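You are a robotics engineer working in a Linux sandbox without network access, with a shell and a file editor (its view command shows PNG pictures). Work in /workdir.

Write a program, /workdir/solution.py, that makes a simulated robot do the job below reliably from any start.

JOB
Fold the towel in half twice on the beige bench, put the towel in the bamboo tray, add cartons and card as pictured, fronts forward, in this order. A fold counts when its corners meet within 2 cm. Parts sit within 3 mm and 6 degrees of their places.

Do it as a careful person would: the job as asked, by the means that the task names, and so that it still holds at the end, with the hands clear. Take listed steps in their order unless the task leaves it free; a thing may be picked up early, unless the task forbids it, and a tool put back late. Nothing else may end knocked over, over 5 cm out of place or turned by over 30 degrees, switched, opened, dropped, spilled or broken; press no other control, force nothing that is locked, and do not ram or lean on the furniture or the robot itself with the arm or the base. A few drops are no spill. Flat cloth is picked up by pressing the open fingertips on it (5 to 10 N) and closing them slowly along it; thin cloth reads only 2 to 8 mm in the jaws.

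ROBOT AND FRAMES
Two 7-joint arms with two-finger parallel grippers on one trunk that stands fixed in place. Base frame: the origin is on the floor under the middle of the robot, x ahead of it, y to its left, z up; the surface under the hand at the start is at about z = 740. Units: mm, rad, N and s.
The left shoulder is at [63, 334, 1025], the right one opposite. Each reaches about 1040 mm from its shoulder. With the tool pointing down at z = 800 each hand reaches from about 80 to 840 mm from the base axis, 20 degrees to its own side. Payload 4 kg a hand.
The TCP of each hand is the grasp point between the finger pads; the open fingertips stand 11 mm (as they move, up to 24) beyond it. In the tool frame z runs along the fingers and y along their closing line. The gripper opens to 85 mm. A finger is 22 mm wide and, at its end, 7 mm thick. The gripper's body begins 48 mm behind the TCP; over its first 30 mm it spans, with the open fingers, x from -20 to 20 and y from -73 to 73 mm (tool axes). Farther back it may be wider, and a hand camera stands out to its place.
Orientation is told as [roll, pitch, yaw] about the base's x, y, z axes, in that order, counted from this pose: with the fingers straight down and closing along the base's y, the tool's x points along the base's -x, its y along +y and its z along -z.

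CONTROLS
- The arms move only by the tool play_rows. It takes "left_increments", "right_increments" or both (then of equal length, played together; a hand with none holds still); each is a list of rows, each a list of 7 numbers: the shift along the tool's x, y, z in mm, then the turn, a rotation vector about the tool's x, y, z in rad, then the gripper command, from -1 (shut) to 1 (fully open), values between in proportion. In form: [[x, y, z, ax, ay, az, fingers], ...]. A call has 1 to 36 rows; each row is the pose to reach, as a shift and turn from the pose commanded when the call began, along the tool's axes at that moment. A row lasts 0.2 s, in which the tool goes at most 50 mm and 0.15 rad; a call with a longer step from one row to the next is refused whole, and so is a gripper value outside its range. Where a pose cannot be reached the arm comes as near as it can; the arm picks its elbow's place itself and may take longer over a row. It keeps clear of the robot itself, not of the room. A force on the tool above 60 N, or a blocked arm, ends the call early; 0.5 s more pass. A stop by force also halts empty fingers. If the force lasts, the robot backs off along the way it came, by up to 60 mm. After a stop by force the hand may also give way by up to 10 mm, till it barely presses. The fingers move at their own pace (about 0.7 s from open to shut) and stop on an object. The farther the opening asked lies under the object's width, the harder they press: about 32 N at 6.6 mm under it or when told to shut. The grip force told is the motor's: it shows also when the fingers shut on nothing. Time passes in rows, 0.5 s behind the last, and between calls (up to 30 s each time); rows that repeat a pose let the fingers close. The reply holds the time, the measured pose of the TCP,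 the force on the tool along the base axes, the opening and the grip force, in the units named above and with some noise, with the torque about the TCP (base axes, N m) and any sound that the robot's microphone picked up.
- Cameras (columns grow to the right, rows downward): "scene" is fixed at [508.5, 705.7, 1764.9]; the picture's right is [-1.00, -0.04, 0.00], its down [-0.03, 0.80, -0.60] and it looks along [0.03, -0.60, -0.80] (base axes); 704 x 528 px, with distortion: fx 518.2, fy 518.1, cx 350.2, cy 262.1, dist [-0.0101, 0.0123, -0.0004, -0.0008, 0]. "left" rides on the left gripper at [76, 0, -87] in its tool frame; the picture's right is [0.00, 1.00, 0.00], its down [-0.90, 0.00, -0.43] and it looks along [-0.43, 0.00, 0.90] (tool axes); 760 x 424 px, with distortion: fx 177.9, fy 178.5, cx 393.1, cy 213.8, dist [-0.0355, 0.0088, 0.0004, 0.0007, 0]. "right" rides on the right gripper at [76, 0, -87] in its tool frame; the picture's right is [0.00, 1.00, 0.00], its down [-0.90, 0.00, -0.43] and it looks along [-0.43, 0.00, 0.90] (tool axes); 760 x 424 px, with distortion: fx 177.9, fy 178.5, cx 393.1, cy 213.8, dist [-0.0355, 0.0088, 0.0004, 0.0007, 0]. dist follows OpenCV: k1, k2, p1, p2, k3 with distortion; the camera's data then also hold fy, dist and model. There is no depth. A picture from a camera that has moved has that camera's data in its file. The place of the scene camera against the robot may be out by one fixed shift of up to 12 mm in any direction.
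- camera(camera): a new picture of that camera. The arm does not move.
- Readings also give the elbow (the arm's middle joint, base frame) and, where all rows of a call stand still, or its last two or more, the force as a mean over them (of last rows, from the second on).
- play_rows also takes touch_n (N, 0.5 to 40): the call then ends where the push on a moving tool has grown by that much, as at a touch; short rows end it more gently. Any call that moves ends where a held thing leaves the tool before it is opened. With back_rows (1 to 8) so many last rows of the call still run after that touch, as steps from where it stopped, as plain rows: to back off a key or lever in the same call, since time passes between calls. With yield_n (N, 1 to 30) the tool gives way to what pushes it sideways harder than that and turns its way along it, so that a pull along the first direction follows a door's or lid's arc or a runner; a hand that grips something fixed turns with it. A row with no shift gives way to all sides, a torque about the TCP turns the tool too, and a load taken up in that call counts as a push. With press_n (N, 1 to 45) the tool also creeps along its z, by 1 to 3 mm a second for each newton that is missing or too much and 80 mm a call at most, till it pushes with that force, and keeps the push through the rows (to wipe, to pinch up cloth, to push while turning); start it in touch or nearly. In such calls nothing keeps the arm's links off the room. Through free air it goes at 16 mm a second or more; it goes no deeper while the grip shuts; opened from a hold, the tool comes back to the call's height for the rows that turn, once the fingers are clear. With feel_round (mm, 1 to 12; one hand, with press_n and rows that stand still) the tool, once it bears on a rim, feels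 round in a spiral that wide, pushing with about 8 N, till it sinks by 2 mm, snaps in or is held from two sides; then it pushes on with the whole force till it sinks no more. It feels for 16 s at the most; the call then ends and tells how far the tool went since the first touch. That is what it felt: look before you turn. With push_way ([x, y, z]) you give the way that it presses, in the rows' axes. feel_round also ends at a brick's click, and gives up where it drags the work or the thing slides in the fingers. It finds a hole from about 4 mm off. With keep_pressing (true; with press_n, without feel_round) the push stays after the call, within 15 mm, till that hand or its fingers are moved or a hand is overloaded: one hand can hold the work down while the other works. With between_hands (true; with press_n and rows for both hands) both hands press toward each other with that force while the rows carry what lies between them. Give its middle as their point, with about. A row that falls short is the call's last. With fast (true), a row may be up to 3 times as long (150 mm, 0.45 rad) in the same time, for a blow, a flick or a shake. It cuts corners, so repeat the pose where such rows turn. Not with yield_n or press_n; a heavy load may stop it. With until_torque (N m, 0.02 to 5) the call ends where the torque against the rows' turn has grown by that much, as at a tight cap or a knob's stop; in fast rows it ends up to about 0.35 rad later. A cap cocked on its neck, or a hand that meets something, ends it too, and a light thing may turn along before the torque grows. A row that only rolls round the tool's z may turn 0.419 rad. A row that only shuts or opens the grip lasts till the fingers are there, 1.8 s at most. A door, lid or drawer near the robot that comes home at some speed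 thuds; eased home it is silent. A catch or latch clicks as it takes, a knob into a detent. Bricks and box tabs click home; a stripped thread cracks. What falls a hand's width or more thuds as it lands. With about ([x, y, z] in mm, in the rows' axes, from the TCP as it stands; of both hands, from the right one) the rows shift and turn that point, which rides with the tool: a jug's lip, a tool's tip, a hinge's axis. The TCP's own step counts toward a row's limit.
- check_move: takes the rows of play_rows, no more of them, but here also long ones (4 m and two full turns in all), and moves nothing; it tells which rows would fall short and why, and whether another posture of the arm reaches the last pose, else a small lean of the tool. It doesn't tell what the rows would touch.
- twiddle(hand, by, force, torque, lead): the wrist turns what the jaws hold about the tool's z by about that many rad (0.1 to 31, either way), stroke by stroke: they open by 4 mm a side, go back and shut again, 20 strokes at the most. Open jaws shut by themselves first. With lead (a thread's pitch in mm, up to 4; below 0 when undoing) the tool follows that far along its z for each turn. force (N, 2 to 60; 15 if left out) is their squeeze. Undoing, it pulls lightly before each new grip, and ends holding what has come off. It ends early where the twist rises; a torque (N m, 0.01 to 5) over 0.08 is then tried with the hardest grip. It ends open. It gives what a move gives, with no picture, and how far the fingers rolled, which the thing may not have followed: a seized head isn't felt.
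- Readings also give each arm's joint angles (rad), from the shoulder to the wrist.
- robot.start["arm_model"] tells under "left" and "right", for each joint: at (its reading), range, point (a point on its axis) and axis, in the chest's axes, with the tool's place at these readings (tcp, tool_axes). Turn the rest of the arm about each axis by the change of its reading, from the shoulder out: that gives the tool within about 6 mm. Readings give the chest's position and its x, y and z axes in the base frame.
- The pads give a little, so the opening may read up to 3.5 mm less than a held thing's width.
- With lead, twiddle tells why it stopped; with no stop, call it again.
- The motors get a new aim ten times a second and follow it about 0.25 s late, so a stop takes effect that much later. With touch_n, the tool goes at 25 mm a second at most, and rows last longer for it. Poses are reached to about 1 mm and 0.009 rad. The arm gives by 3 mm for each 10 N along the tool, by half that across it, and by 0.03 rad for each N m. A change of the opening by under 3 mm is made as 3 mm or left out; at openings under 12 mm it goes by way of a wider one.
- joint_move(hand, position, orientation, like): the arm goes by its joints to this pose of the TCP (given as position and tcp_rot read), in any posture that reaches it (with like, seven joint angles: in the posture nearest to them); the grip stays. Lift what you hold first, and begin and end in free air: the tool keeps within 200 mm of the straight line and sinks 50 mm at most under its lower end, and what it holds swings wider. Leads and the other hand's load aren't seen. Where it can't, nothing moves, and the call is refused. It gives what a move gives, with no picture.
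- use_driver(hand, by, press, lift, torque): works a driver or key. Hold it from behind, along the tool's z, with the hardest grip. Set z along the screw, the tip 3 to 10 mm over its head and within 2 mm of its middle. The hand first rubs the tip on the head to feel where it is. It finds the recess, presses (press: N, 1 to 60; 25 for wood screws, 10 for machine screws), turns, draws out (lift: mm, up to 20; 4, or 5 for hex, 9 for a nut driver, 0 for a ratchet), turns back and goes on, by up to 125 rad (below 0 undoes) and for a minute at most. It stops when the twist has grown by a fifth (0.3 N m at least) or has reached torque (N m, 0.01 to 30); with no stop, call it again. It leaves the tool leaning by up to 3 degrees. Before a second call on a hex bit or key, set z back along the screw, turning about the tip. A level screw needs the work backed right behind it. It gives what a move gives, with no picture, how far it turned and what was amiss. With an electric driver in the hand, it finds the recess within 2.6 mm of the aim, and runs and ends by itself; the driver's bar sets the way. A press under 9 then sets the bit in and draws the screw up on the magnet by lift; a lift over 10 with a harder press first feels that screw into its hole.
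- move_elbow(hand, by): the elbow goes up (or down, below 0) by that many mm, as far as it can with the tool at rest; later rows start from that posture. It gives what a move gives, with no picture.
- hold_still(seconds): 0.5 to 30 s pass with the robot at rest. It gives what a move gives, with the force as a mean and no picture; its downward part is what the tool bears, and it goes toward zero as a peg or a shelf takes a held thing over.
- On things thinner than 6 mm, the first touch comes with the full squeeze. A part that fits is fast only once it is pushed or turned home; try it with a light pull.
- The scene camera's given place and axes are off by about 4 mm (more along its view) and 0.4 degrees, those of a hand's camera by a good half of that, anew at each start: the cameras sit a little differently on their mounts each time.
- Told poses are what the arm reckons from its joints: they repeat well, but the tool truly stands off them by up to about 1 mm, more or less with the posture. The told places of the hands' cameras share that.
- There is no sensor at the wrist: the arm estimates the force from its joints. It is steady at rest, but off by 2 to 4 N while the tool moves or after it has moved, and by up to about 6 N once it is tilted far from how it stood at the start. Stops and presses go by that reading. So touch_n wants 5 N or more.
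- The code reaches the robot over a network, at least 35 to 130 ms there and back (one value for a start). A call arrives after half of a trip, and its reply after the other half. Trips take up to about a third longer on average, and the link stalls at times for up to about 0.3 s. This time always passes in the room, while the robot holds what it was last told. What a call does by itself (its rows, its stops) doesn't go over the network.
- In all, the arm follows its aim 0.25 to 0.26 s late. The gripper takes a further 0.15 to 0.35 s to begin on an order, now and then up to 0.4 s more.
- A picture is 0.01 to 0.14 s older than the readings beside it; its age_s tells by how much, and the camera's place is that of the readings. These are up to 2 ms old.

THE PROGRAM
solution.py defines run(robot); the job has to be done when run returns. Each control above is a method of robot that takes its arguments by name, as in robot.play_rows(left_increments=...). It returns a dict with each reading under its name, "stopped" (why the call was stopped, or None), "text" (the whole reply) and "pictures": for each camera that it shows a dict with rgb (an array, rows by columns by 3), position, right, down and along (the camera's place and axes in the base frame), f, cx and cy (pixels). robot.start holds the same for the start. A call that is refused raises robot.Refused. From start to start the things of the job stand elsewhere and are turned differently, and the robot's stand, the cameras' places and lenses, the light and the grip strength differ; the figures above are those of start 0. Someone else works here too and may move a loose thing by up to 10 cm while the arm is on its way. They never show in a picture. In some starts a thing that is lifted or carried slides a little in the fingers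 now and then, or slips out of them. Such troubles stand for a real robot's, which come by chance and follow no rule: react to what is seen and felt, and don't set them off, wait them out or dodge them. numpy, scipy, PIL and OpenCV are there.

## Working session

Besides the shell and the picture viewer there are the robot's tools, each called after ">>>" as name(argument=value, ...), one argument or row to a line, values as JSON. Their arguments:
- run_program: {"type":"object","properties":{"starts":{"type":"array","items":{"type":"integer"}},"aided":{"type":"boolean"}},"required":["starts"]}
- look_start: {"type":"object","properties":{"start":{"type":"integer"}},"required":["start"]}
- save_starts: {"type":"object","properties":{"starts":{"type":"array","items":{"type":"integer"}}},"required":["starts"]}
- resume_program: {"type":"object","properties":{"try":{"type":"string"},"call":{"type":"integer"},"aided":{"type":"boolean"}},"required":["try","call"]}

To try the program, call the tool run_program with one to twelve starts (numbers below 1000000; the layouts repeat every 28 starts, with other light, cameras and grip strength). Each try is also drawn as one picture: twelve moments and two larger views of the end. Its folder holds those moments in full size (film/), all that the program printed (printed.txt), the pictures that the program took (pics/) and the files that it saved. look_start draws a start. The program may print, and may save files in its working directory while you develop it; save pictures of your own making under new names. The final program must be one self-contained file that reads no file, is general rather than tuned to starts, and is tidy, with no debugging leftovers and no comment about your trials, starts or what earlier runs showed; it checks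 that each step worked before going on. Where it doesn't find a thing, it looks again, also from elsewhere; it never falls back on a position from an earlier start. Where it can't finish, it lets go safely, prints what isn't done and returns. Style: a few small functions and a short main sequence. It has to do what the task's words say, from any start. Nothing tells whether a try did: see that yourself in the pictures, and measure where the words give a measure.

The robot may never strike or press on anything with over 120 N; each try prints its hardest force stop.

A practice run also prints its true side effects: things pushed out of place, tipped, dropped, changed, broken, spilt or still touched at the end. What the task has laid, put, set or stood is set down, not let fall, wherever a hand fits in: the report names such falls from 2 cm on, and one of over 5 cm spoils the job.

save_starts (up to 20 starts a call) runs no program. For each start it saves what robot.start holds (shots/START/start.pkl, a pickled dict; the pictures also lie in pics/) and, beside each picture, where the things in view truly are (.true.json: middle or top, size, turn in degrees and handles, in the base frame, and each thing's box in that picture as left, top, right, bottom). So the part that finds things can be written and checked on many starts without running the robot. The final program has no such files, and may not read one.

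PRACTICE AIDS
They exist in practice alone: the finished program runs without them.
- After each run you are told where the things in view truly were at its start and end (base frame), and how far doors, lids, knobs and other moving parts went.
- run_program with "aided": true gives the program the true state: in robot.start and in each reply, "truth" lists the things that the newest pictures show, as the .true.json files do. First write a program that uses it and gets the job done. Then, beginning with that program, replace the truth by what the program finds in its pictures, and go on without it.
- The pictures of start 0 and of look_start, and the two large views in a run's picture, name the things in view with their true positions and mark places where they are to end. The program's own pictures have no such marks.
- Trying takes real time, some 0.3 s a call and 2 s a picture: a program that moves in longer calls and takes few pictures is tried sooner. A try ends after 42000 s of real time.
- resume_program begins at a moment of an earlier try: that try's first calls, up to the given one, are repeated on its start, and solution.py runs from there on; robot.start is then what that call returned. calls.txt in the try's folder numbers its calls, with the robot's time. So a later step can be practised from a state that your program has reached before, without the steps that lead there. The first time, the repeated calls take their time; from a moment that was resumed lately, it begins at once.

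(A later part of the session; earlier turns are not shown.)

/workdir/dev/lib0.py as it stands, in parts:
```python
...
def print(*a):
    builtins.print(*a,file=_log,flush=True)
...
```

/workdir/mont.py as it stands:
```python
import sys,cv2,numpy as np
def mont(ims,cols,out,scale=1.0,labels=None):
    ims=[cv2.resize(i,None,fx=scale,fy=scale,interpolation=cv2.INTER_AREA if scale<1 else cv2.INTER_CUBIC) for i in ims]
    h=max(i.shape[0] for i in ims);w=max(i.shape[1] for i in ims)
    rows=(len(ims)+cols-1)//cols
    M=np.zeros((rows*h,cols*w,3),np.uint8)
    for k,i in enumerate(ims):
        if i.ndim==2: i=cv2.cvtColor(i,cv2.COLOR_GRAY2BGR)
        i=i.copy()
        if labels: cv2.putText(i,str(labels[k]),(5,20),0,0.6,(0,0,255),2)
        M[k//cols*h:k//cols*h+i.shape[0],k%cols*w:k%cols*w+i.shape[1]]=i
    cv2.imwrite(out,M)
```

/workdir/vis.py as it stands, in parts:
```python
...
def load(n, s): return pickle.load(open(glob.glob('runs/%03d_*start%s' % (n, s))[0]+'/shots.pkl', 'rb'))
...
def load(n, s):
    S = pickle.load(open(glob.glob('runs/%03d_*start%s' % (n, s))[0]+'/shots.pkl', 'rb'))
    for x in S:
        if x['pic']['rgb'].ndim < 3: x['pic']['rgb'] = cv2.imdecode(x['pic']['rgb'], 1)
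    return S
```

```bash
cd /workdir && cat logs.sh && ./logs.sh 'GAP|# par|> pinch|not reached|broke' 018 | cut -c1-220 | head -120
```

```text
#!/bin/bash
# logs of the last run_program call; optional grep pattern
n=${2:-$(ls -d runs/* | tail -1 | sed 's/runs\/\([0-9]*\)_.*/\1/')}
for d in $(grep -H '^variant' runs/${n}_*/log.txt | sort -t' ' -k2n | cut -d: -f1); do echo "== $d"; grep -E "${1:-.}" $d; done
== runs/018_start12/log.txt
# par 60 10 55 {'m': 2, 'dx': 2, 'back': 50, 'lean': 0, 'dg': 9, 'q': 55, 'W': 70, 'F': 10}
> pinch = 3.50
GAP1 top-bottom right [3, 3, 7] left [-3, 0, 6] at [494, 294, 743] top 757.0
> pinch = 8.90
GAP fold2 36 rel [[0, 0, 3], [0, -15, 4], [11, -34, 3], [6, -6, 13]] top 769.0
> pinch = 12.70
GAP pinch3 37 rel [[0, 0, 3], [3, -14, 3], [15, -34, 3], [6, -7, 12]] top 778.0
GAP tray 22 rel [[0, 0, 18], [4, -8, 13], [19, -11, 8], [7, -13, 25]] top 790.0
== runs/018_start23/log.txt
# par 50 10 55 {'m': 2, 'dx': 2, 'back': 50, 'lean': 0, 'dg': 9, 'q': 55, 'W': 85, 'F': 10}
> pinch = 4.80
GAP1 top-bottom right [5, 1, 6] left [5, -1, 5] at [532, 364, 743] top 756.0
> pinch = 8.10
  [50] l [509,374,921,183,27,11] e=[-2.1,1.0,-6.2,0.2,-0.4,0.4] F=[-3.3,0.6,-1.5] w=8.5 ff=29.2 q7=-0.2 q3=0.4 | r [408,371,917,-6,25,-25] e=[0.4,-1.4,-10.7,0.2,-0.7,0.5] F=[3.3,-0.3,-3.8] w=7.6 ff=30.0 q7=1.1 q3=-0.9 []
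== runs/018_start16/log.txt
# par 70 10 55 {'m': 2, 'dx': 2, 'back': 50, 'lean': 0, 'dg': 9, 'q': 40, 'W': 85, 'F': 10}
> pinch = 3.60
GAP1 top-bottom right [7, 4, 7] left [-1, 4, 6] at [494, 357, 743] top 759.0
> pinch = 9.40
GAP fold2 45 rel [[0, 0, 8], [-13, 16, 3], [12, -21, 3], [7, -3, 17]] top 772.0
> pinch = 16.60
GAP pinch3 46 rel [[0, 0, 10], [-17, 19, 3], [12, -17, 3], [5, -7, 18]] top 785.0
GAP tray 43 rel [[0, 0, 17], [-17, 17, 15], [19, -7, 8], [9, -14, 23]] top 794.0
== runs/018_start17/log.txt
# par 60 15 55 {'m': 2, 'dx': 2, 'back': 50, 'lean': 0, 'dg': 9, 'q': 55, 'W': 70, 'F': 18}
> pinch = 4.80
GAP1 top-bottom right [4, 0, 6] left [6, -2, 5] at [541, 311, 743] top 756.0
> pinch = 8.80
  [55] l [507,325,914,183,28,11] e=[-3.1,1.6,-8.6,0.1,-0.1,0.5] F=[-1.7,0.4,0.3] w=8.5 ff=29.3 q7=-0.4 q3=0.3 | r [406,322,910,-6,25,-25] e=[-1.1,-1.5,-12.4,0.2,-0.7,0.8] F=[0.8,-0.5,-0.6] w=8.5 ff=29.9 q7=1.0 q3=-0.8 []
== runs/018_start4/log.txt
# par 60 10 62 {'m': 2, 'dx': 2, 'back': 50, 'lean': 0, 'dg': 9, 'q': 28, 'W': 85, 'F': 8}
> pinch = 4.30
GAP1 top-bottom right [7, 4, 7] left [6, 2, 5] at [492, 292, 743] top 760.0
> pinch = 7.60
GAP fold2 51 rel [[0, 0, 7], [-17, 15, 3], [16, -24, 3], [12, -4, 13]] top 769.0
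> pinch = 12.40
GAP pinch3 52 rel [[0, 0, 6], [-19, 15, 3], [17, -23, 3], [12, -5, 10]] top 780.0
GAP tray 50 rel [[0, 0, 21], [-20, 5, 33], [29, -5, 8], [12, -5, 23]] top 788.0
== runs/018_start21/log.txt
# par 44 12 60 {'m': 2, 'dx': 2, 'back': 50, 'lean': 0, 'dg': 9, 'q': 70, 'W': 85, 'F': 15}
> pinch = 4.00
GAP1 top-bottom right [2, -3, 6] left [6, -3, 5] at [487, 297, 743] top 759.0
> pinch = 8.40
  [60] l [465,309,924,183,28,11] e=[-2.9,0.6,-5.8,0.4,-0.0,0.4] F=[-2.3,-0.7,2.4] w=7.9 ff=17.9 q7=-0.4 q3=0.3 | r [355,306,921,-6,25,-25] e=[-0.2,-1.5,-10.1,-0.1,-1.0,0.6] F=[2.8,0.4,-0.2] w=6.8 ff=23.4 q7=1.0 q3=-0.5 [
== runs/018_start0/log.txt
# par 60 10 55 {'m': 2, 'dx': 2, 'back': 50, 'lean': 0, 'dg': 9, 'q': 55, 'W': 70, 'F': 10}
> pinch = 4.40
  [30] l [760,267,931,85,-23,-26] e=[0.1,-0.3,-5.8,0.1,-0.1,0.3] F=[0.2,-0.2,-1.7] w=4.0 ff=6.9 q7=2.2 q3=0.1 | r [760,6,929,-84,23,-26] e=[-0.7,-0.6,-8.1,0.3,-0.2,0.5] F=[1.4,2.2,-2.2] w=3.2 ff=31.9 q7=1.6 q3=0.0 [] a p
== runs/018_start1/log.txt
# par 50 10 55 {'m': 2, 'dx': 2, 'back': 50, 'lean': 0, 'dg': 9, 'q': 55, 'W': 85, 'F': 18}
> pinch = 4.80
GAP1 top-bottom right [-6, 10, 7] left [-21, 10, 5] at [498, 284, 743] top 756.0
> pinch = 7.60
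GAP fold2 48 rel [[0, 0, 7], [-14, 17, 3], [-6, -30, 3], [-12, -4, 17]] top 770.0
  [85] r [378,2,759,-131,1,0] e=[0.0,0.0,0.0,0.0,0.0,0.0] F=[-1.5,-0.3,17.3] w=87.2 ff=5.3 q7=-0.0 q3=-0.1 ['press_n', 'push_way'] the controller broke the call off; the robot may have moved 
! pinch the controller broke the call off; the robot may have moved
== runs/018_start7/log.txt
# par 70 10 55 {'m': 2, 'dx': 2, 'back': 50, 'lean': 0, 'dg': 9, 'q': 40, 'W': 70, 'F': 10}
> pinch = 4.00
GAP1 top-bottom right [-13, -12, 6] left [11, -11, 4] at [486, 297, 743] top 756.0
> pinch = 11.20
  [57] l [462,308,912,182,28,11] e=[-1.4,0.3,-5.2,-0.1,0.0,0.2] F=[-1.5,-0.2,0.5] w=10.8 ff=26.6 q7=-0.5 q3=0.2 | r [362,306,910,-6,25,-25] e=[1.9,-1.3,-8.0,-0.1,-1.1,0.5] F=[0.8,-2.1,-0.3] w=9.7 ff=25.0 q7=0.9 q3=-0.8 [
== runs/018_start15/log.txt
# par 60 15 55 {'m': 2, 'dx': 2, 'back': 50, 'lean': 0, 'dg': 9, 'q': 45, 'W': 60, 'F': 15}
> pinch = 5.20
GAP1 top-bottom right [-25, -10, 6] left [3, -12, 6] at [637, 345, 743] top 755.0
> pinch = 8.40
  [61] l [607,359,913,182,28,11] e=[-1.3,0.4,-8.9,-0.3,0.4,0.5] F=[-1.7,0.5,-0.4] w=10.8 ff=19.9 q7=-0.2 q3=0.2 | r [504,357,909,-6,26,-26] e=[-1.2,-0.9,-14.3,0.0,-0.5,0.4] F=[1.5,0.6,-2.7] w=7.9 ff=17.1 q7=1.7 q3=-0.2 [
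== runs/018_start5/log.txt
# par 60 10 62 {'m': 2, 'dx': 2, 'back': 50, 'lean': 0, 'dg': 9, 'q': 28, 'W': 85, 'F': 8}
> pinch = 5.00
GAP1 top-bottom right [-11, -10, 6] left [10, -8, 4] at [633, 346, 743] top 758.0
  [47] r [502,94,922,-16,-1,-17] e=[-1.4,-89.4,17.3,-14.1,0.0,8.2] F=[0.3,-1.4,-0.6] w=85.1 ff=0.1 q7=1.6 q3=-0.5 [] a pose was not reached NOTE ['right hand out of reach, approached as far as the arm can: row 6 (row 6: 
== runs/018_start9/log.txt
# par 44 12 60 {'m': 2, 'dx': 2, 'back': 50, 'lean': 0, 'dg': 9, 'q': 70, 'W': 85, 'F': 10}
> pinch = 4.80
GAP1 top-bottom right [-13, -6, 6] left [6, -7, 5] at [489, 291, 743] top 759.0
> pinch = 8.80
  [58] l [468,308,924,182,28,11] e=[-0.7,0.2,-5.6,-0.1,0.0,0.5] F=[-0.9,-1.7,-1.2] w=8.1 ff=21.5 q7=-0.2 q3=0.7 | r [356,307,920,-7,25,-25] e=[0.6,-0.7,-11.3,-0.2,-1.0,0.5] F=[0.3,1.5,-1.8] w=7.2 ff=24.1 q7=1.0 q3=-0.5 [
```

```bash
cd /workdir && cat runs/018_start23/log.txt | cut -c1-420; echo; tail -5 runs/018_start5/log.txt | cut -c1-700; cat ms.py; cat dev/d_towel_v1.py | sed -n 30,200p
```

```text
variant 1
# par 50 10 55 {'m': 2, 'dx': 2, 'back': 50, 'lean': 0, 'dg': 9, 'q': 55, 'W': 85, 'F': 10}
  [3] l [521,284,1000,90,-22,0] e=[0.7,0.2,-0.6,0.0,-0.2,-0.0] F=[-1.1,-1.3,0.6] w=85.1 ff=0.0 q7=1.8 q3=-0.3 | r [479,-330,1040,-90,0,0] e=[-0.6,-0.1,0.2,-0.3,0.1,-0.0] F=[0.9,1.0,-2.1] w=85.1 ff=0.1 q7=1.2 q3=-1.0 []  
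  [5] r [480,-330,1040,-90,0,0] e=[-0.2,0.0,0.1,0.4,0.0,0.0] F=[1.0,1.2,-1.8] w=85.1 ff=0.0 q7=1.2 q3=-1.0 []  
  pic 0 right view:lookout
  [7] r [543,-162,968,-90,0,0] e=[0.6,-0.0,-0.8,-0.3,-0.1,0.1] F=[-0.9,1.3,-1.9] w=85.1 ff=0.1 q7=0.8 q3=-0.9 []  
  pic 1 right view:lookout
  pic 2 left view:run
cloth [615.1 259.1] 2.0 [328.5 322.7] 0.87 False
towel [612.3 257.6] 1.7155939440301318 0.6419753086419753 [612.0, 263.0, 743.0]
  [10] l [608,384,905,92,-22,0] e=[-0.3,0.2,0.2,0.2,0.2,0.3] F=[0.7,-0.6,0.4] w=85.1 ff=0.1 q7=1.9 q3=-0.2 | r [615,132,904,-88,22,1] e=[-1.2,0.6,-0.2,0.2,-0.2,0.2] F=[-0.6,0.9,-2.3] w=85.1 ff=0.0 q7=0.8 q3=-0.9 []  
  pic 3 left view:run
  pic 4 right view:run
  [11] l [610,384,773,92,-22,-1] e=[0.9,0.4,0.0,-0.1,0.0,-0.3] F=[0.4,0.0,1.6] w=32.4 ff=0.0 q7=2.0 q3=-0.2 | r [621,134,775,-88,22,1] e=[1.6,0.3,1.6,-0.3,0.3,-0.3] F=[0.1,0.8,0.2] w=32.0 ff=0.0 q7=0.8 q3=-0.9 []  
  [13] l [610,384,769,92,-22,-1] e=[-0.2,-0.2,-4.1,-0.0,0.1,0.0] F=[-0.9,0.4,6.6] w=32.9 ff=0.6 q7=2.0 q3=-0.2 | r [622,134,768,-88,23,1] e=[0.6,0.0,-6.5,-0.0,0.2,-0.1] F=[-2.0,-1.9,7.3] w=32.0 ff=0.5 q7=0.8 q3=-0.9 ['press_n', 'push_way']  
  [20] l [610,384,770,91,-22,-1] e=[0.5,-0.4,0.5,-0.1,0.0,-0.1] F=[-1.2,0.8,7.0] w=4.8 ff=8.6 q7=2.0 q3=-0.2 | r [622,134,769,-88,22,0] e=[0.4,0.7,1.0,0.4,-0.1,-0.2] F=[-0.9,0.0,7.2] w=4.8 ff=5.5 q7=0.8 q3=-0.9 ['press_n', 'push_way']  
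> pinch = 4.80
  [22] l [710,330,934,84,-23,-26] e=[-0.5,-1.8,-3.0,-0.2,-0.1,0.7] F=[-1.8,-2.0,2.1] w=4.4 ff=7.8 q7=2.1 q3=-0.4 | r [709,72,929,-84,23,-26] e=[-1.0,0.9,-7.5,0.0,-0.1,0.8] F=[-1.3,3.0,-4.3] w=4.8 ff=3.9 q7=0.7 q3=-0.7 []  
  pic 5 scene hang
  [28] l [418,332,778,88,-23,-10] e=[0.6,-0.1,-2.5,0.0,-0.5,-0.4] F=[1.2,-3.1,1.3] w=4.4 ff=8.0 q7=2.4 q3=-0.5 | r [420,71,780,-88,22,-10] e=[1.8,0.3,-1.0,-0.2,0.1,-0.6] F=[-0.3,2.5,-1.1] w=4.4 ff=3.9 q7=0.1 q3=-0.4 []  
  pic 6 scene laid
  [31] l [394,332,794,90,-22,0] e=[0.6,0.4,-0.4,0.2,0.4,-0.1] F=[0.3,-0.3,-0.6] w=30.4 ff=0.1 q7=2.2 q3=-0.3 | r [393,71,793,-90,22,0] e=[-0.6,-0.7,-1.6,0.0,-0.3,0.1] F=[0.7,0.2,-2.4] w=30.4 ff=0.0 q7=0.3 q3=-0.7 []  
  [32] l [394,332,915,90,-22,0] e=[0.3,0.4,0.2,0.0,0.0,-0.1] F=[0.2,-1.0,0.7] w=30.4 ff=0.1 q7=2.1 q3=-0.3 | r [393,71,916,-90,22,0] e=[0.2,0.0,0.8,-0.1,0.0,-0.0] F=[0.6,1.9,-2.3] w=30.4 ff=0.0 q7=0.4 q3=-1.0 []  
  [35] r [403,-76,960,-45,0,0] e=[0.6,-0.0,-0.3,0.0,0.2,-0.2] F=[-1.0,-0.4,-1.6] w=85.1 ff=0.1 q7=1.1 q3=-1.2 | l [463,305,920,90,-22,0] e=[0.2,-0.5,-0.2,-0.2,0.1,0.3] F=[-0.9,0.7,-0.5] w=85.1 ff=0.1 q7=1.9 q3=-0.3 []  
  pic 7 left view:run
cloth [461. 200.] -0.3 [168.5 328.7] 0.96 True
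GAP1 top-bottom right [5, 1, 6] left [5, -1, 5] at [532, 364, 743] top 756.0
  [38] l [508,200,902,180,0,10] e=[0.4,-0.2,-0.5,0.2,0.1,-0.1] F=[-1.3,1.2,0.4] w=85.1 ff=0.0 q7=-0.1 q3=0.2 []  
  [40] r [411,200,904,-1,0,-25] e=[0.0,0.2,-1.0,-0.3,-0.3,0.3] F=[-0.6,0.6,-4.0] w=85.1 ff=0.1 q7=1.4 q3=-0.9 []  
  pic 8 left view:run
  pic 9 right view:run
  [42] l [507,202,774,180,0,10] e=[-1.2,-0.3,-0.6,0.1,0.1,0.2] F=[0.3,-0.1,0.7] w=49.9 ff=0.1 q7=-0.1 q3=0.2 | r [407,204,776,0,0,-25] e=[-1.0,0.5,0.3,0.1,0.2,-0.2] F=[-0.5,0.2,-3.4] w=49.9 ff=0.1 q7=1.2 q3=-0.8 []  
  [43] l [510,202,768,180,0,10] e=[2.6,-0.6,-6.4,0.0,-0.1,-0.4] F=[-1.8,0.3,10.8] w=50.8 ff=1.6 q7=-0.1 q3=0.2 | r [410,205,768,0,0,-25] e=[3.3,1.7,-8.8,-0.1,0.3,-0.2] F=[0.9,-1.7,9.6] w=51.3 ff=2.9 q7=1.2 q3=-0.8 ['press_n', 'push_way']  
  [47] l [510,202,771,180,0,10] e=[0.3,0.7,3.3,-0.0,0.1,0.1] F=[-1.6,1.5,11.4] w=8.7 ff=31.2 q7=-0.1 q3=0.2 | r [411,206,771,0,1,-26] e=[1.1,0.8,3.4,-0.1,0.4,-0.1] F=[2.8,0.6,9.7] w=8.1 ff=31.5 q7=1.2 q3=-0.8 ['press_n', 'push_way']  
> pinch = 8.10
  [50] l [509,374,921,183,27,11] e=[-2.1,1.0,-6.2,0.2,-0.4,0.4] F=[-3.3,0.6,-1.5] w=8.5 ff=29.2 q7=-0.2 q3=0.4 | r [408,371,917,-6,25,-25] e=[0.4,-1.4,-10.7,0.2,-0.7,0.5] F=[3.3,-0.3,-3.8] w=7.6 ff=30.0 q7=1.1 q3=-0.9 [] a pose was not reached 

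  pic 7 left view:run
cloth [559.9 181.4] -1.7 [164.5 328.5] 0.96 True
GAP1 top-bottom right [-11, -10, 6] left [10, -8, 4] at [633, 346, 743] top 758.0
  [45] l [612,180,902,178,0,10] e=[-0.6,-0.3,-0.3,-0.3,0.2,0.1] F=[0.7,-2.1,-1.0] w=85.1 ff=0.0 q7=-0.0 q3=0.4 []  
  [47] r [502,94,922,-16,-1,-17] e=[-1.4,-89.4,17.3,-14.1,0.0,8.2] F=[0.3,-1.4,-0.6] w=85.1 ff=0.1 q7=1.6 q3=-0.5 [] a pose was not reached NOTE ['right hand out of reach, approached as far as the arm can: row 6 (row 6: the arm would meet the other arm; short by 22.0 mm and 0.07 rad)']
import sys
from mont import *
from vis import *
# ms.py runno starts cams tags scale [x0 y0 x1 y1 [cols]]   (tag '#3' = index)
n=int(sys.argv[1]); cam=sys.argv[3]; tags=sys.argv[4].split(','); sc=float(sys.argv[5]); crop=(slice(None),slice(None))
if len(sys.argv)>9: x0,y0,x1,y1=map(int,sys.argv[6:10]); crop=(slice(y0,y1),slice(x0,x1))
ims=[];lab=[]
for s in sys.argv[2].split(','):
    S=load(n,s)
    for t in tags:
        k=[S[int(t[1:])]] if t[0]=='#' else [x for x in S if t in x['tag'] and x['cam'] in cam.split(',')]
        ims.append(k[-1]['pic']['rgb'][crop][...,::-1] if k else np.zeros((10,10,3),np.uint8)); lab.append(s+' '+t)
mont(ims,int(sys.argv[10]) if len(sys.argv)>10 else len(tags),'v/m.png',sc,lab)
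        self.points, self.white = points[mask > 0], points[(mask > 0) & (red > 0.65)]
        self.whole = not np.isnan(red[grown(mask, 3) > 0]).any()
        middle, size, angle = cv2.minAreaRect(self.points[:, :2].astype(np.float32))
        self.place = place_of(at(middle, BENCH), nearest_turn(angle, 0, 90))
        self.size = np.ptp(carried(np.linalg.inv(self.place), self.points), axis=0)[:2] + 1
        self.fill = len(self.points) * 1.5 ** 2 / self.size.prod()


def bench_edge(view, y):
    """The x of the bench's red front edge."""
    xs = np.arange(150, 560, 2.0)
    red = np.nan_to_num(view.flat(view.colour('red'), grid(place_of(Z * BENCH), xs, y + np.arange(-200, 50, 5.0))))
    found = xs[grown((red > 0.3).astype(np.uint8), 1).mean(axis=1) > 0.6]
    if not len(found):
        raise Trouble('the edge of the bench is not in view')
    return found.max()


# ---------------------------------------------------------------- folding the towel and laying it in the tray

PARKED = {'left': pose_of([400, 540, 1020], 90, 85), 'right': pose_of([340, -540, 1020], -90, 85)}
FINGER_END = np.array([0, 0, 23.5])
FINGER_EDGE = np.array([-11, 0, 23.5])
SPLAY = 22.0


def touching(hand, place, point, yaw, lean, opening, tip=FINGER_EDGE):
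    """The pose with the fingers' `tip` at a point of the place, turned and leaning in that place's axes."""
    axes = turned(Y * lean[1]) @ turned(X * lean[0]) @ turned(Z * yaw) @ FINGERS_DOWN
    return tool_pose(hand, place @ place_of(point - axes @ tip, axes=axes), opening)


def pressing(arms, paths, force):
    hand = next(iter(paths))
    arms.both(paths, press_n=force, push_way=(-axes_of(arms.pose(hand))[2]).tolist())


def pinch(arms, poses, force):
    """Presses the open fingertips on the cloth and closes them along it; returns the thinnest hold."""
    arms.both({hand: [pose] for hand, pose in poses.items()})
    pressing(arms, {hand: [arms.pose(hand)] * 6 for hand in poses}, force)
    wide = max(pose[6] for pose in poses.values())
    openings = [*np.linspace(wide, 14, int(np.ceil((wide - 14) / 9)) + 1)[1:], 0, 0]
    pressing(arms, {hand: [changed(arms.pose(hand), opening=opening) for opening in openings] for hand in poses}, force)
    return min(arms.width(hand) for hand in poses)


def on_middle_line(hand, place, ahead, height, opening, forward=0.0):
    """A hand's pose near its own side edge of the towel, leaning out to that side."""
    point = np.array([ahead, SIDE[hand] * (TOWEL[1] / 2 - 25), height])
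    return touching(hand, place, point, 90 * SIDE[hand], (-SPLAY * SIDE[hand], -forward), opening)


def flat_towel(view, place):
    return fit([view.without()], [('teal', block(*np.outer(TOWEL, (-0.5, 0.5)), (0, 5)), True)], place, (10, 10, 0.1, 0, 0, 3))


def fold_once(arms, towel, strip):
    """Lifts the towel by its middle line with both hands and lays it down doubled, the crease toward the robot."""
    arms.both({hand: [on_middle_line(hand, towel, 0, 150, 85)] for hand in SIDE})
    seen = {hand: flat_towel(arms.view(hand), towel) for hand in SIDE}
    note('seen', *[(p[:2, 3], round(yaw_of(p), 1), round(k, 2)) for p, k in seen.values()])
    if any(share < 0.5 or np.linalg.norm(place[:3, 3] - towel[:3, 3]) > 12 for place, share in seen.values()):
        raise Trouble('the towel is no longer where it was')
    if pinch(arms, {hand: on_middle_line(hand, seen[hand][0], P['m'], 9, 32) for hand in SIDE}, 7) < 2:
        raise Trouble('the towel was not pinched up')
    arms.both({hand: [on_middle_line(hand, seen[hand][0], 0, 185, 0), on_middle_line(hand, strip, 280, 174, 0, 28)]
               for hand in SIDE}, step=35)
    ramp = [(230, 151, 28), (180, 141, 28), (145, 127, 22), (110, 105, 17), (-20, 15, 10)]
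    arms.both({hand: [on_middle_line(hand, strip, ahead, height, 0, forward) for ahead, height, forward in ramp]
               for hand in SIDE}, step=17)
    stroke = [(-20, 15), (-24, 37), (1, 37), (1, 15), (-29, 10), (-49, 8), (-49, 30)]
    arms.both({hand: [on_middle_line(hand, strip, ahead, height, 30) for ahead, height in stroke] for hand in SIDE}, step=14)
    arms.both({hand: [changed(arms.pose(hand), z=CLEAR)] for hand in SIDE})


def fold_again(arms, strip, length):
    """With the left hand, turns the strip's right end over onto its left end."""
    def on_strip(along, height, lean, opening=0):
        return touching('left', strip, np.array([P['dx'] * (lean < -51), along - length / 2, height]), 270, (lean, 0), opening)

    arms.travel('left', on_strip(10, 110, 42, 45))
    if pinch(arms, {'left': on_strip(10, 12, 42, 45)}, 10) < 6.3:
        raise Trouble('both layers of the towel were not pinched up')
    radius = length / 2 - 22
    arc = [on_strip(10 + radius * (1 - np.cos(t)), 8 + radius * np.sin(t), max(42 - 67 * t, -52))
           for t in [*np.linspace(0.08, 1.4, 16), *np.linspace(1.52, 2.5, 9)]]
    arms.move('left', *arc, on_strip(length - P['back'], 55, -52), step=15)
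    arms.grip('left', 50)
    arms.move('left', on_strip(length - P['back'] + 35, 70, -52, 50), on_strip(length - P['back'] + 60, 155, -52, 50), step=20)


def lay_in_tray(arms, stack, tray):
    """With the right hand, takes the folded towel near its closed corner and trails it into the tray."""
    def at_point(place, point, yaw, opening=0):
        lean = P['lean'] * heading(yaw + 180)
        return touching('right', place, np.array(point, float), yaw, (lean[0], lean[1]), opening, FINGER_END)

    arms.travel('right', at_point(stack, (-39, -39, 100), -135, 70))
    if pinch(arms, {'right': at_point(stack, (-39, -39, 28), -135, 70)}, 10) < 11:
        raise Trouble('not all layers of the towel were pinched up')
    low = arms.pose('right')[2] - BENCH - 23.5
    way = [((-10, 160, 75), -100), ((0, 90, 75), -95), ((0, 20, 75), -110), ((-18, -18, 75), -135), ((-39, -39, low + 8), -135)]
    arms.move('right', changed(arms.pose('right'), z=805), *[at_point(tray, point, yaw) for point, yaw in way], step=15)
    pressing(arms, {'right': [arms.pose('right')] * 4}, 4)
    pressing(arms, {'right': [changed(arms.pose('right'), opening=opening) for opening in (30, 45, 70)]}, 4)
    arms.move('right', changed(arms.pose('right'), z=CLEAR), step=30)
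```

```bash
cd /workdir && python3 ms.py 018 12,16,4,1 scene hang,laid,pinch3 1 2>&1 | tail -3; ls v/m.png; cat dv.py
```

```text
v/m.png
import glob as _g
exec(''.join(open(f).read() for f in sorted(_g.glob('src/[a-f]_*.py'))))
from vis import load, th
from mont import mont
np.set_printoptions(precision=2,suppress=True,linewidth=200)
def views(S):
    M={}
    for x in S:
        h=x['cam']
        if h=='scene': x['v']=View(x['pic']); continue
        if h not in M and x['width'][h]>84: M.update(camera_mount(h,x['pic'],x['pose'][h]))
        x['v']=View(x['pic'],x['pose'][h],M.get(h),x['width'][h])
    return M
def note(*a): pass
def draw(v,shape,pl,crop=None,sc=3,reach=2.5):
    uv=np.vstack([v.pixels(carried(pl,p[1])) for p in shape])
    x0,y0=np.maximum(uv.min(0)-12,0).astype(int); x1,y1=(uv.max(0)+12).astype(int)
    if crop: x0,y0,x1,y1=crop
    im=cv2.resize(np.nan_to_num(v.rgb[y0:y1,x0:x1,::-1]).astype('u1'),None,fx=sc,fy=sc,interpolation=cv2.INTER_CUBIC).copy()
    for part in shape:
        m,n,aim,st,_=edge_marks(v,part,pl,reach); uv=v.pixels(carried(pl,m))
        for q,w,k in zip(uv,aim,st):
            cv2.circle(im,tuple(((q-[x0,y0]+.5)*sc).astype(int)),1,(0,0,255),-1)
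            if k>0: cv2.circle(im,tuple(((w-[x0,y0]+.5)*sc).astype(int)),1,(0,255,0),-1)
    return im
```

```bash
cd /workdir && python3 ms.py 018 12,16,4,1 scene,left 'hang,laid,pinch3' 1.5 180 80 520 380 2>&1 | tail -3; cp v/m.png v/m1.png; python3 - <<'E'
exec(open('dv.py').read())
for s in (12,16,4,1):
    S=load(18,s); print(s,[(i,x['cam'],x['tag']) for i,x in enumerate(S)])
E
```

```text
12 [(0, 'right', 'view:lookout'), (1, 'right', 'view:lookout'), (2, 'left', 'view:run'), (3, 'left', 'view:run'), (4, 'right', 'view:run'), (5, 'scene', 'hang'), (6, 'scene', 'laid'), (7, 'left', 'view:run'), (8, 'left', 'view:run'), (9, 'right', 'view:run'), (10, 'scene', 'hang'), (11, 'scene', 'laid'), (12, 'left', 'view:run'), (13, 'scene', 'pinch3'), (14, 'right', 'view:lookout')]
16 [(0, 'right', 'view:lookout'), (1, 'right', 'view:lookout'), (2, 'left', 'view:run'), (3, 'left', 'view:run'), (4, 'right', 'view:run'), (5, 'scene', 'hang'), (6, 'scene', 'laid'), (7, 'left', 'view:run'), (8, 'left', 'view:run'), (9, 'right', 'view:run'), (10, 'scene', 'hang'), (11, 'scene', 'laid'), (12, 'left', 'view:run'), (13, 'scene', 'pinch3'), (14, 'right', 'view:lookout')]
4 [(0, 'right', 'view:lookout'), (1, 'right', 'view:lookout'), (2, 'left', 'view:run'), (3, 'left', 'view:run'), (4, 'right', 'view:run'), (5, 'scene', 'hang'), (6, 'scene', 'laid'), (7, 'left', 'view:run'), (8, 'left', 'view:run'), (9, 'right', 'view:run'), (10, 'scene', 'hang'), (11, 'scene', 'laid'), (12, 'left', 'view:run'), (13, 'scene', 'pinch3'), (14, 'right', 'view:lookout')]
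1 [(0, 'right', 'view:lookout'), (1, 'right', 'view:lookout'), (2, 'left', 'view:run'), (3, 'left', 'view:run'), (4, 'right', 'view:run'), (5, 'scene', 'hang'), (6, 'scene', 'laid'), (7, 'left', 'view:run'), (8, 'left', 'view:run'), (9, 'right', 'view:run'), (10, 'scene', 'hang'), (11, 'scene', 'laid'), (12, 'left', 'view:run')]
```

View /workdir/v/m1.png

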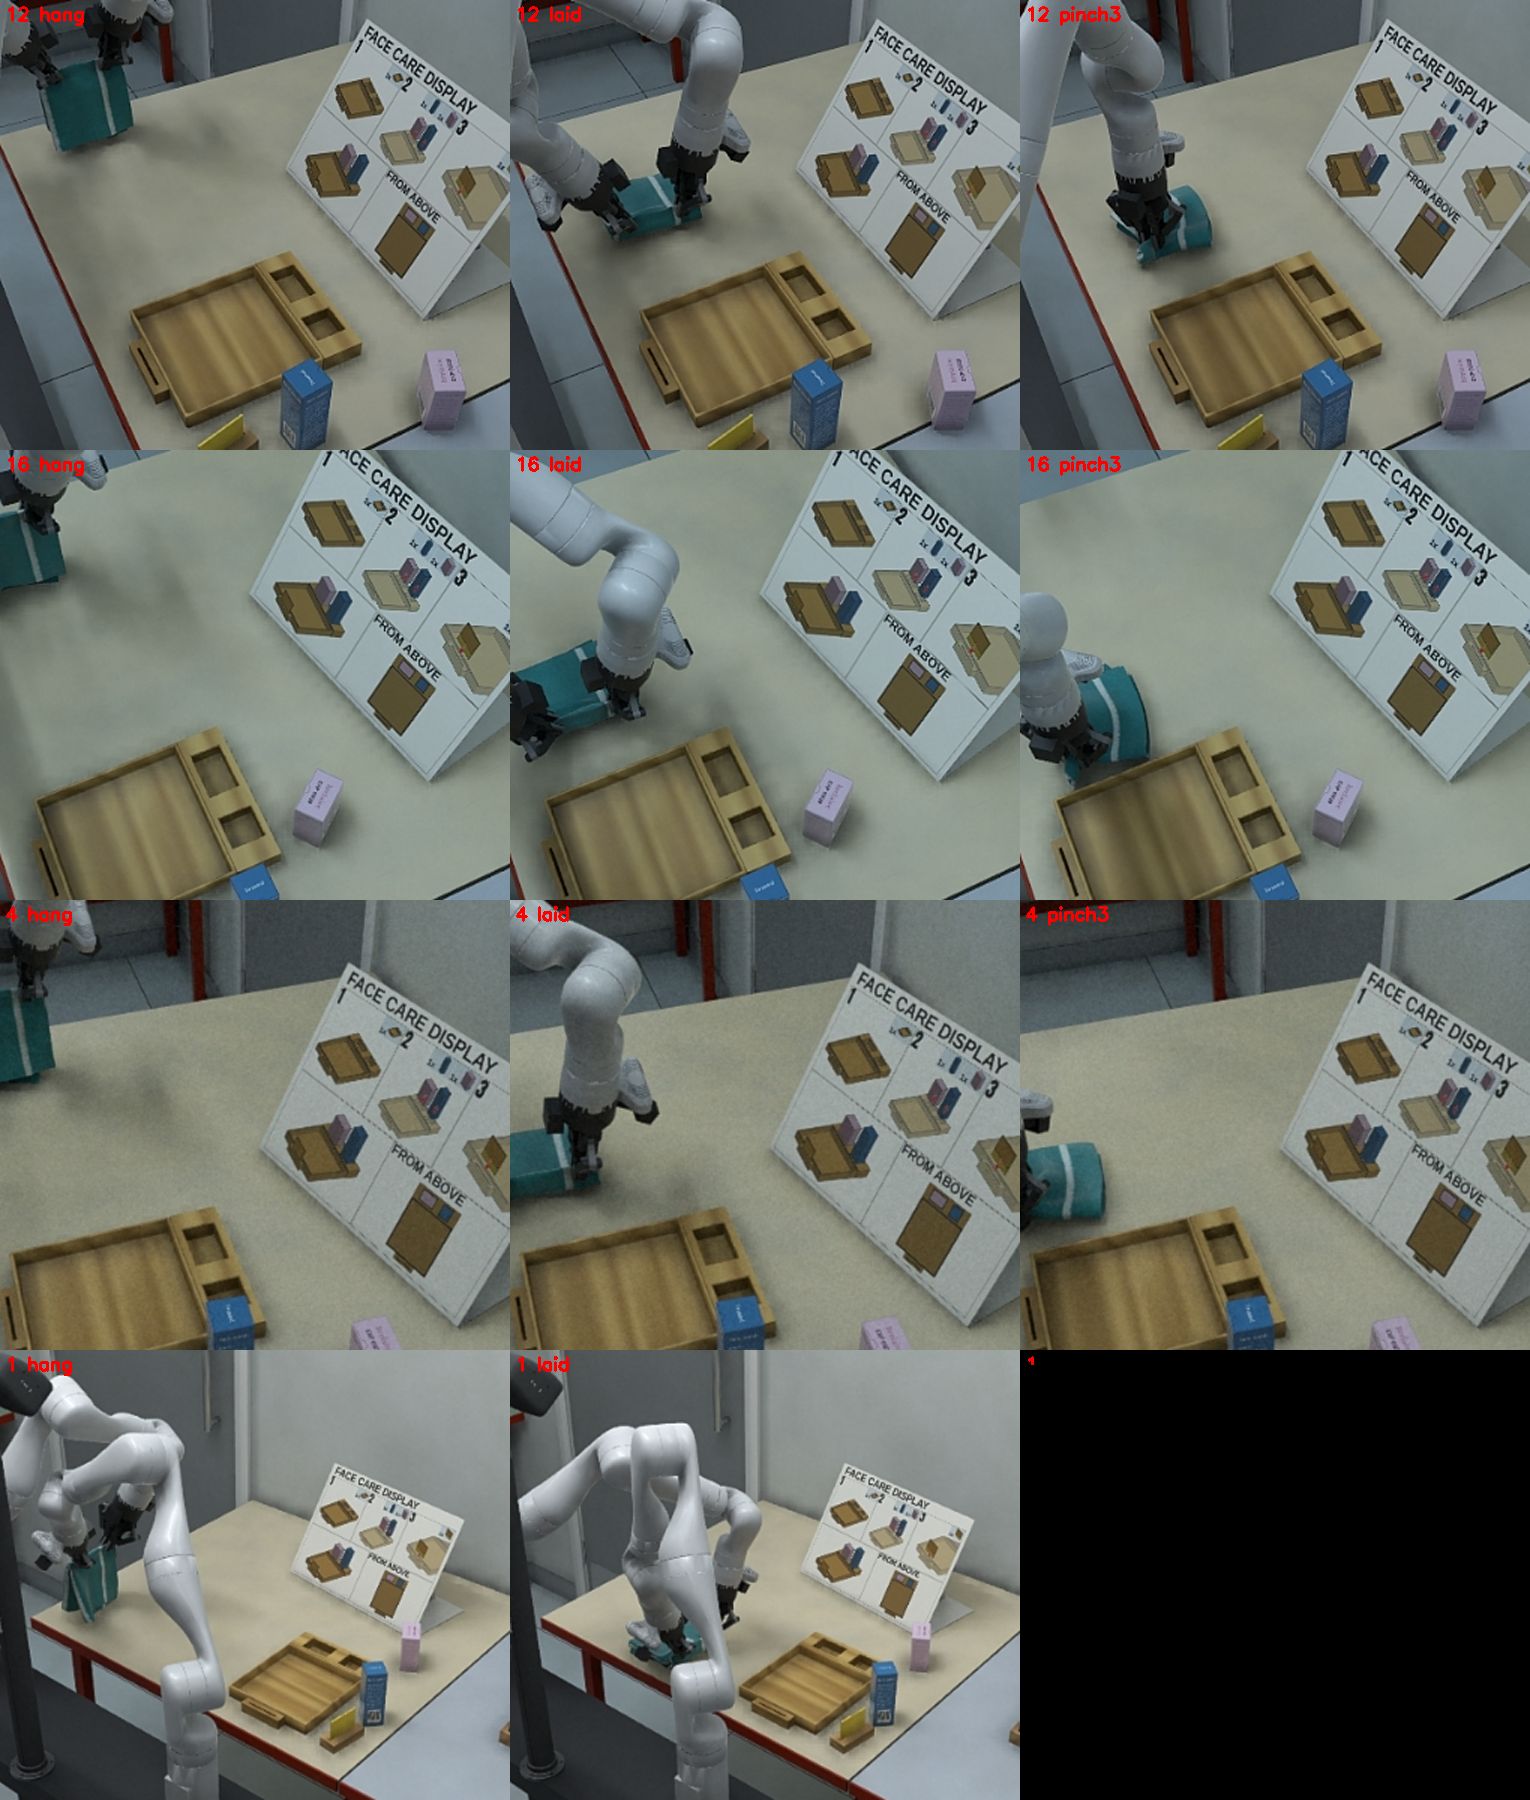

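```bash
cd /workdir && ./logs.sh 'GAP|# par|> pinch' 017 | cut -c1-170; cat dev/g1.py; ls runs | sed 's/_.*//' | uniq -c
```

```text
== runs/017_start15/log.txt
> pinch = 4.80
GAP1 top-bottom right [3, 1, 7] left [8, -1, 5] at [652, 356, 743] top 754.0
> pinch = 8.80
GAP fold2 15 rel [[0, 0, 3], [-5, -8, 22], [-1, 6, 15], [8, -1, 8]] top 775.0
> pinch = 8.80
== runs/017_start21/log.txt
== runs/017_start16/log.txt
== runs/017_start23/log.txt
== runs/017_start9/log.txt
== runs/017_start1/log.txt
> pinch = 4.40
GAP1 top-bottom right [7, 1, 7] left [6, 0, 5] at [504, 331, 743] top 756.0
> pinch = 7.60
GAP fold2 216 rel [[0, 0, 3], [45, -195, 3], [-14, 13, 14], [5, 0, 8]] top 773.0
> pinch = 8.00
== runs/017_start17/log.txt
== runs/017_start5/log.txt
> pinch = 3.60
GAP1 top-bottom right [3, -1, 6] left [7, -1, 5] at [641, 347, 743] top 756.0
> pinch = 8.90
GAP fold2 14 rel [[0, 0, 3], [-5, -5, 22], [-2, 9, 15], [7, -2, 8]] top 776.0
> pinch = 4.00
== runs/017_start4/log.txt
== runs/017_start7/log.txt
> pinch = 4.80
GAP1 top-bottom right [0, -5, 6] left [7, -4, 5] at [511, 334, 743] top 758.0
> pinch = 9.90
GAP fold2 18 rel [[0, 0, 3], [-6, -8, 22], [-7, 7, 15], [7, -5, 8]] top 779.0
> pinch = 12.80
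GAP tray 31 rel [[0, 0, 16], [3, -31, 27], [-3, -7, 23], [7, -7, 15]] top 789.0
== runs/017_start12/log.txt
== runs/017_start0/log.txt
traced('find_tray','pinch','bench_edge')
def show(c): log('cloth', c.place[:2,3], '%.1f'%yaw_of(c.place), c.size, '%.2f'%c.fill, c.whole); return c
def run(robot):
    log('variant', variant(12)); a = Arms(robot)
    try:
        a.both({'left': [pose_of([430,260,1050],90,85)], 'right': [pose_of(LOOKOUTS[0], -90, 85)]})
        tray,_ = find_tray(a)
        v=a.view('left'); c=show(Cloth(v,5)); e=bench_edge(v,c.place[1,3])
        towel,share=flat_towel(v,c.place); log('towel',towel[:2,3],yaw_of(towel),share,TRUTH['towel']['centre'])
        xs=max(e+95,405); y0=max(tray[1,3]+146,16,554-np.sqrt(705**2-(xs-63)**2)); strip=place_of([xs,y0+157,BENCH])
        log('strip',strip[:2,3],'stretch',[round(stretch(h,[on_middle_line(h,towel,0,z,0)])) for h in SIDE for z in (9,150,185)])
        fold_once(a,towel,strip)
        a.both({'right':[PARKED['right']],'left':[pose_of(at(strip[:3,3]+Y*40,980),90,85)]})
        a.travel('left',pose_of(at(strip[:3,3]-Y*10,960),270,85))
        c=show(Cloth(a.view('left'),8)); corners_now('fold1')
        fold_again(a,c.place,c.size[1])
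        a.travel('left',pose_of(at(strip[:3,3]+Y*60,915),270,85))
        c=show(Cloth(a.view('left'),15)); corners_now('fold2')
        a.move('left',changed(PARKED['left'],by=0*X)+[0,0,0,180,0,0,0])
        for P['lean'] in (0,5,10,15,20,25):
            l=P['lean']*heading(45)
            if stretch('right',[touching('right',c.place,np.array([-39,-39,z]),-135,l[:2],0,FINGER_END) for z in (28,100)])<722: break
        log('lean',P['lean'])
        lay_in_tray(a,c.place,tray)
        tray,v=find_tray(a,tray); c=show(Cloth(v,20)); corners_now('tray')
    except Trouble as t: print('NOT DONE', t)
    finally: save()
      1 003
      1 004
      1 005
      1 006
      1 007
      4 008
      8 009
      6 010
     12 011
     12 012
     12 013
     12 014
     12 015
     12 016
     12 017
     12 018
```

```bash
cd /workdir && wc dev/*.py && grep -n -i 'scoop\|edge\|#' dev/e[3-9].py dev/e10.py | cut -c1-200 | head -40; cat dev/e10.py | cut -c1-220
```

```text
  136   946  7481 dev/d_towel_v1.py
   25   161  1444 dev/e1.py
   46   106  2489 dev/e10.py
   33   138  1850 dev/e2.py
   43   143  2414 dev/e3.py
   46   142  2626 dev/e4.py
   37   137  2063 dev/e5.py
   34    96  1940 dev/e6.py
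   64   158  3503 dev/e7.py
   51   104  2758 dev/e8.py
   52   115  3068 dev/e9.py
   32   273  2803 dev/f1.py
   10    36   421 dev/f2.py
   27    81  1704 dev/g1.py
   34   101  2218 dev/g2.py
  184   891 11408 dev/lib0.py
  854  3628 50190 total
def run(robot):
    t00=time.time()
    b = Bot(robot); S = robot.start; V=variant(12)
    print('variant',V,time.ctime())
    tray=np.array(thing(S,'bamboo tray','top')['top'])
    m,k=[(2,-3),(0,-3.5),(1,-4),(2,0)][V%4]
    fold1(b,m,k,goal=tray+X*-60+Y*325)
    NL,NR,FR,FL,c,u,v,yaw=strip(b)
    h='left'
    b.play({'right':b.line('right',[330,-520,1000],ori(-90,0),85)})
    e1=(NL+FL)/2; e0=(NR+FR)/2; L=np.linalg.norm(e1-e0); s=v
    if V<6:
        inn,W,F,al,be=[(12,42,10,42,52),(8,42,10,42,52),(15,42,10,42,52),(12,48,10,42,52),(8,48,10,42,52),(10,44,14,35,55)][V]
        T1,zr=1.4,795
        swing(b,h,e0,90,270+yaw)
        R0=ori(yaw+270); tip=np.array([-11,0,23.5]); back=inn+15+25
        pc=at(e0+s*inn,746); R=turn(u,al,R0)
        grab(b,h,pc,R,W,F,tip)
    else:
        a,W,al,al1=[(32,40,10,10),(22,30,15,-5),(53,45,0,0),(38,50,20,20),(15,30,20,0),(30,45,35,35)][V-6]
        be,T1,zr,F=65,1.6,790,8; inn=a-W/2; back=40
        swing(b,h,e0,90,180+yaw)
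        R0=ori(yaw+180); tip=np.array([0,0,22.]); pc=at(e0+s*inn,746+W/2*np.sin(np.radians(al))); R=turn(u,al,R0)
        b.go(h,at(pc,860)-R@tip,R,W); b.go(h,pc+Z*8-R@tip,R); pw=[float(a) for a in R.T@[0,0,-1]]
        b.play({h:b.line(h,n=7)},press_n=F,push_way=pw); b.show('press',[h]); b.pic('left','p0')
        gs=np.linspace(W,14,3)[1:].tolist()+[0]
        for i,g in enumerate(gs):
            p,Rn=b.cmd[h]; t=p+Rn@tip; Rn=turn(u,al+(al1-al)*(i+1)/3,R0)
            b.play({h:[(t-Rn@tip,Rn,b.g[h]),(t-Rn@tip,Rn,g)]+[(t-Rn@tip,Rn,g)]*(g==0)},press_n=F,push_way=[float(a) for a in b.cmd[h][1].T@[0,0,-1]])
        b.show('close',[h]); al=al1; b.pic('left','p1')
        NL,NR,FR,FL,c,_,_,_=strip(b); e1=(NL+FL)/2
    def tcp(pc,R): return pc-R@tip
    Lp=L-24-20
    def arc(t):
        R=turn(u,al-(al+be)*min(1,t/T1),R0)
        return tcp(at(pc+s*Lp/2*(1-np.cos(t)),748+(Lp/2)*np.sin(t)),R),R,0
    R=turn(u,-be,R0); end=tcp(at(e1-s*back+u*2,zr),R)
    path=[arc(t) for t in list(np.linspace(0.08,T1,16))+list(np.linspace(T1,2.5,10)[1:])]
    b.play({h:path[:5]}); b.pic('left','p2'); b.show('lift',[h])
    b.play({h:path[5:]+b.line(h,end,R,step=15,frm=path[-1])}); b.pic('scene','lay2'); b.pic('left','lay2')
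    b.play({h:b.line(h,g=50 if V<6 else 25,n=1)})
    b.play({h:via(b,h,[(b.cmd[h][0]+Z*15+s*35,R),(b.cmd[h][0]+Z*100+s*60,R)],20)})
    gap(b,'end2')
    NL,NR,FR,FL,c,u,v,yaw=frame(b.last)
    b.go(h,at(c+v*40,890),ori(270),85); b.pic('left','end2')
    b.save(); print(time.time()-t00)
```

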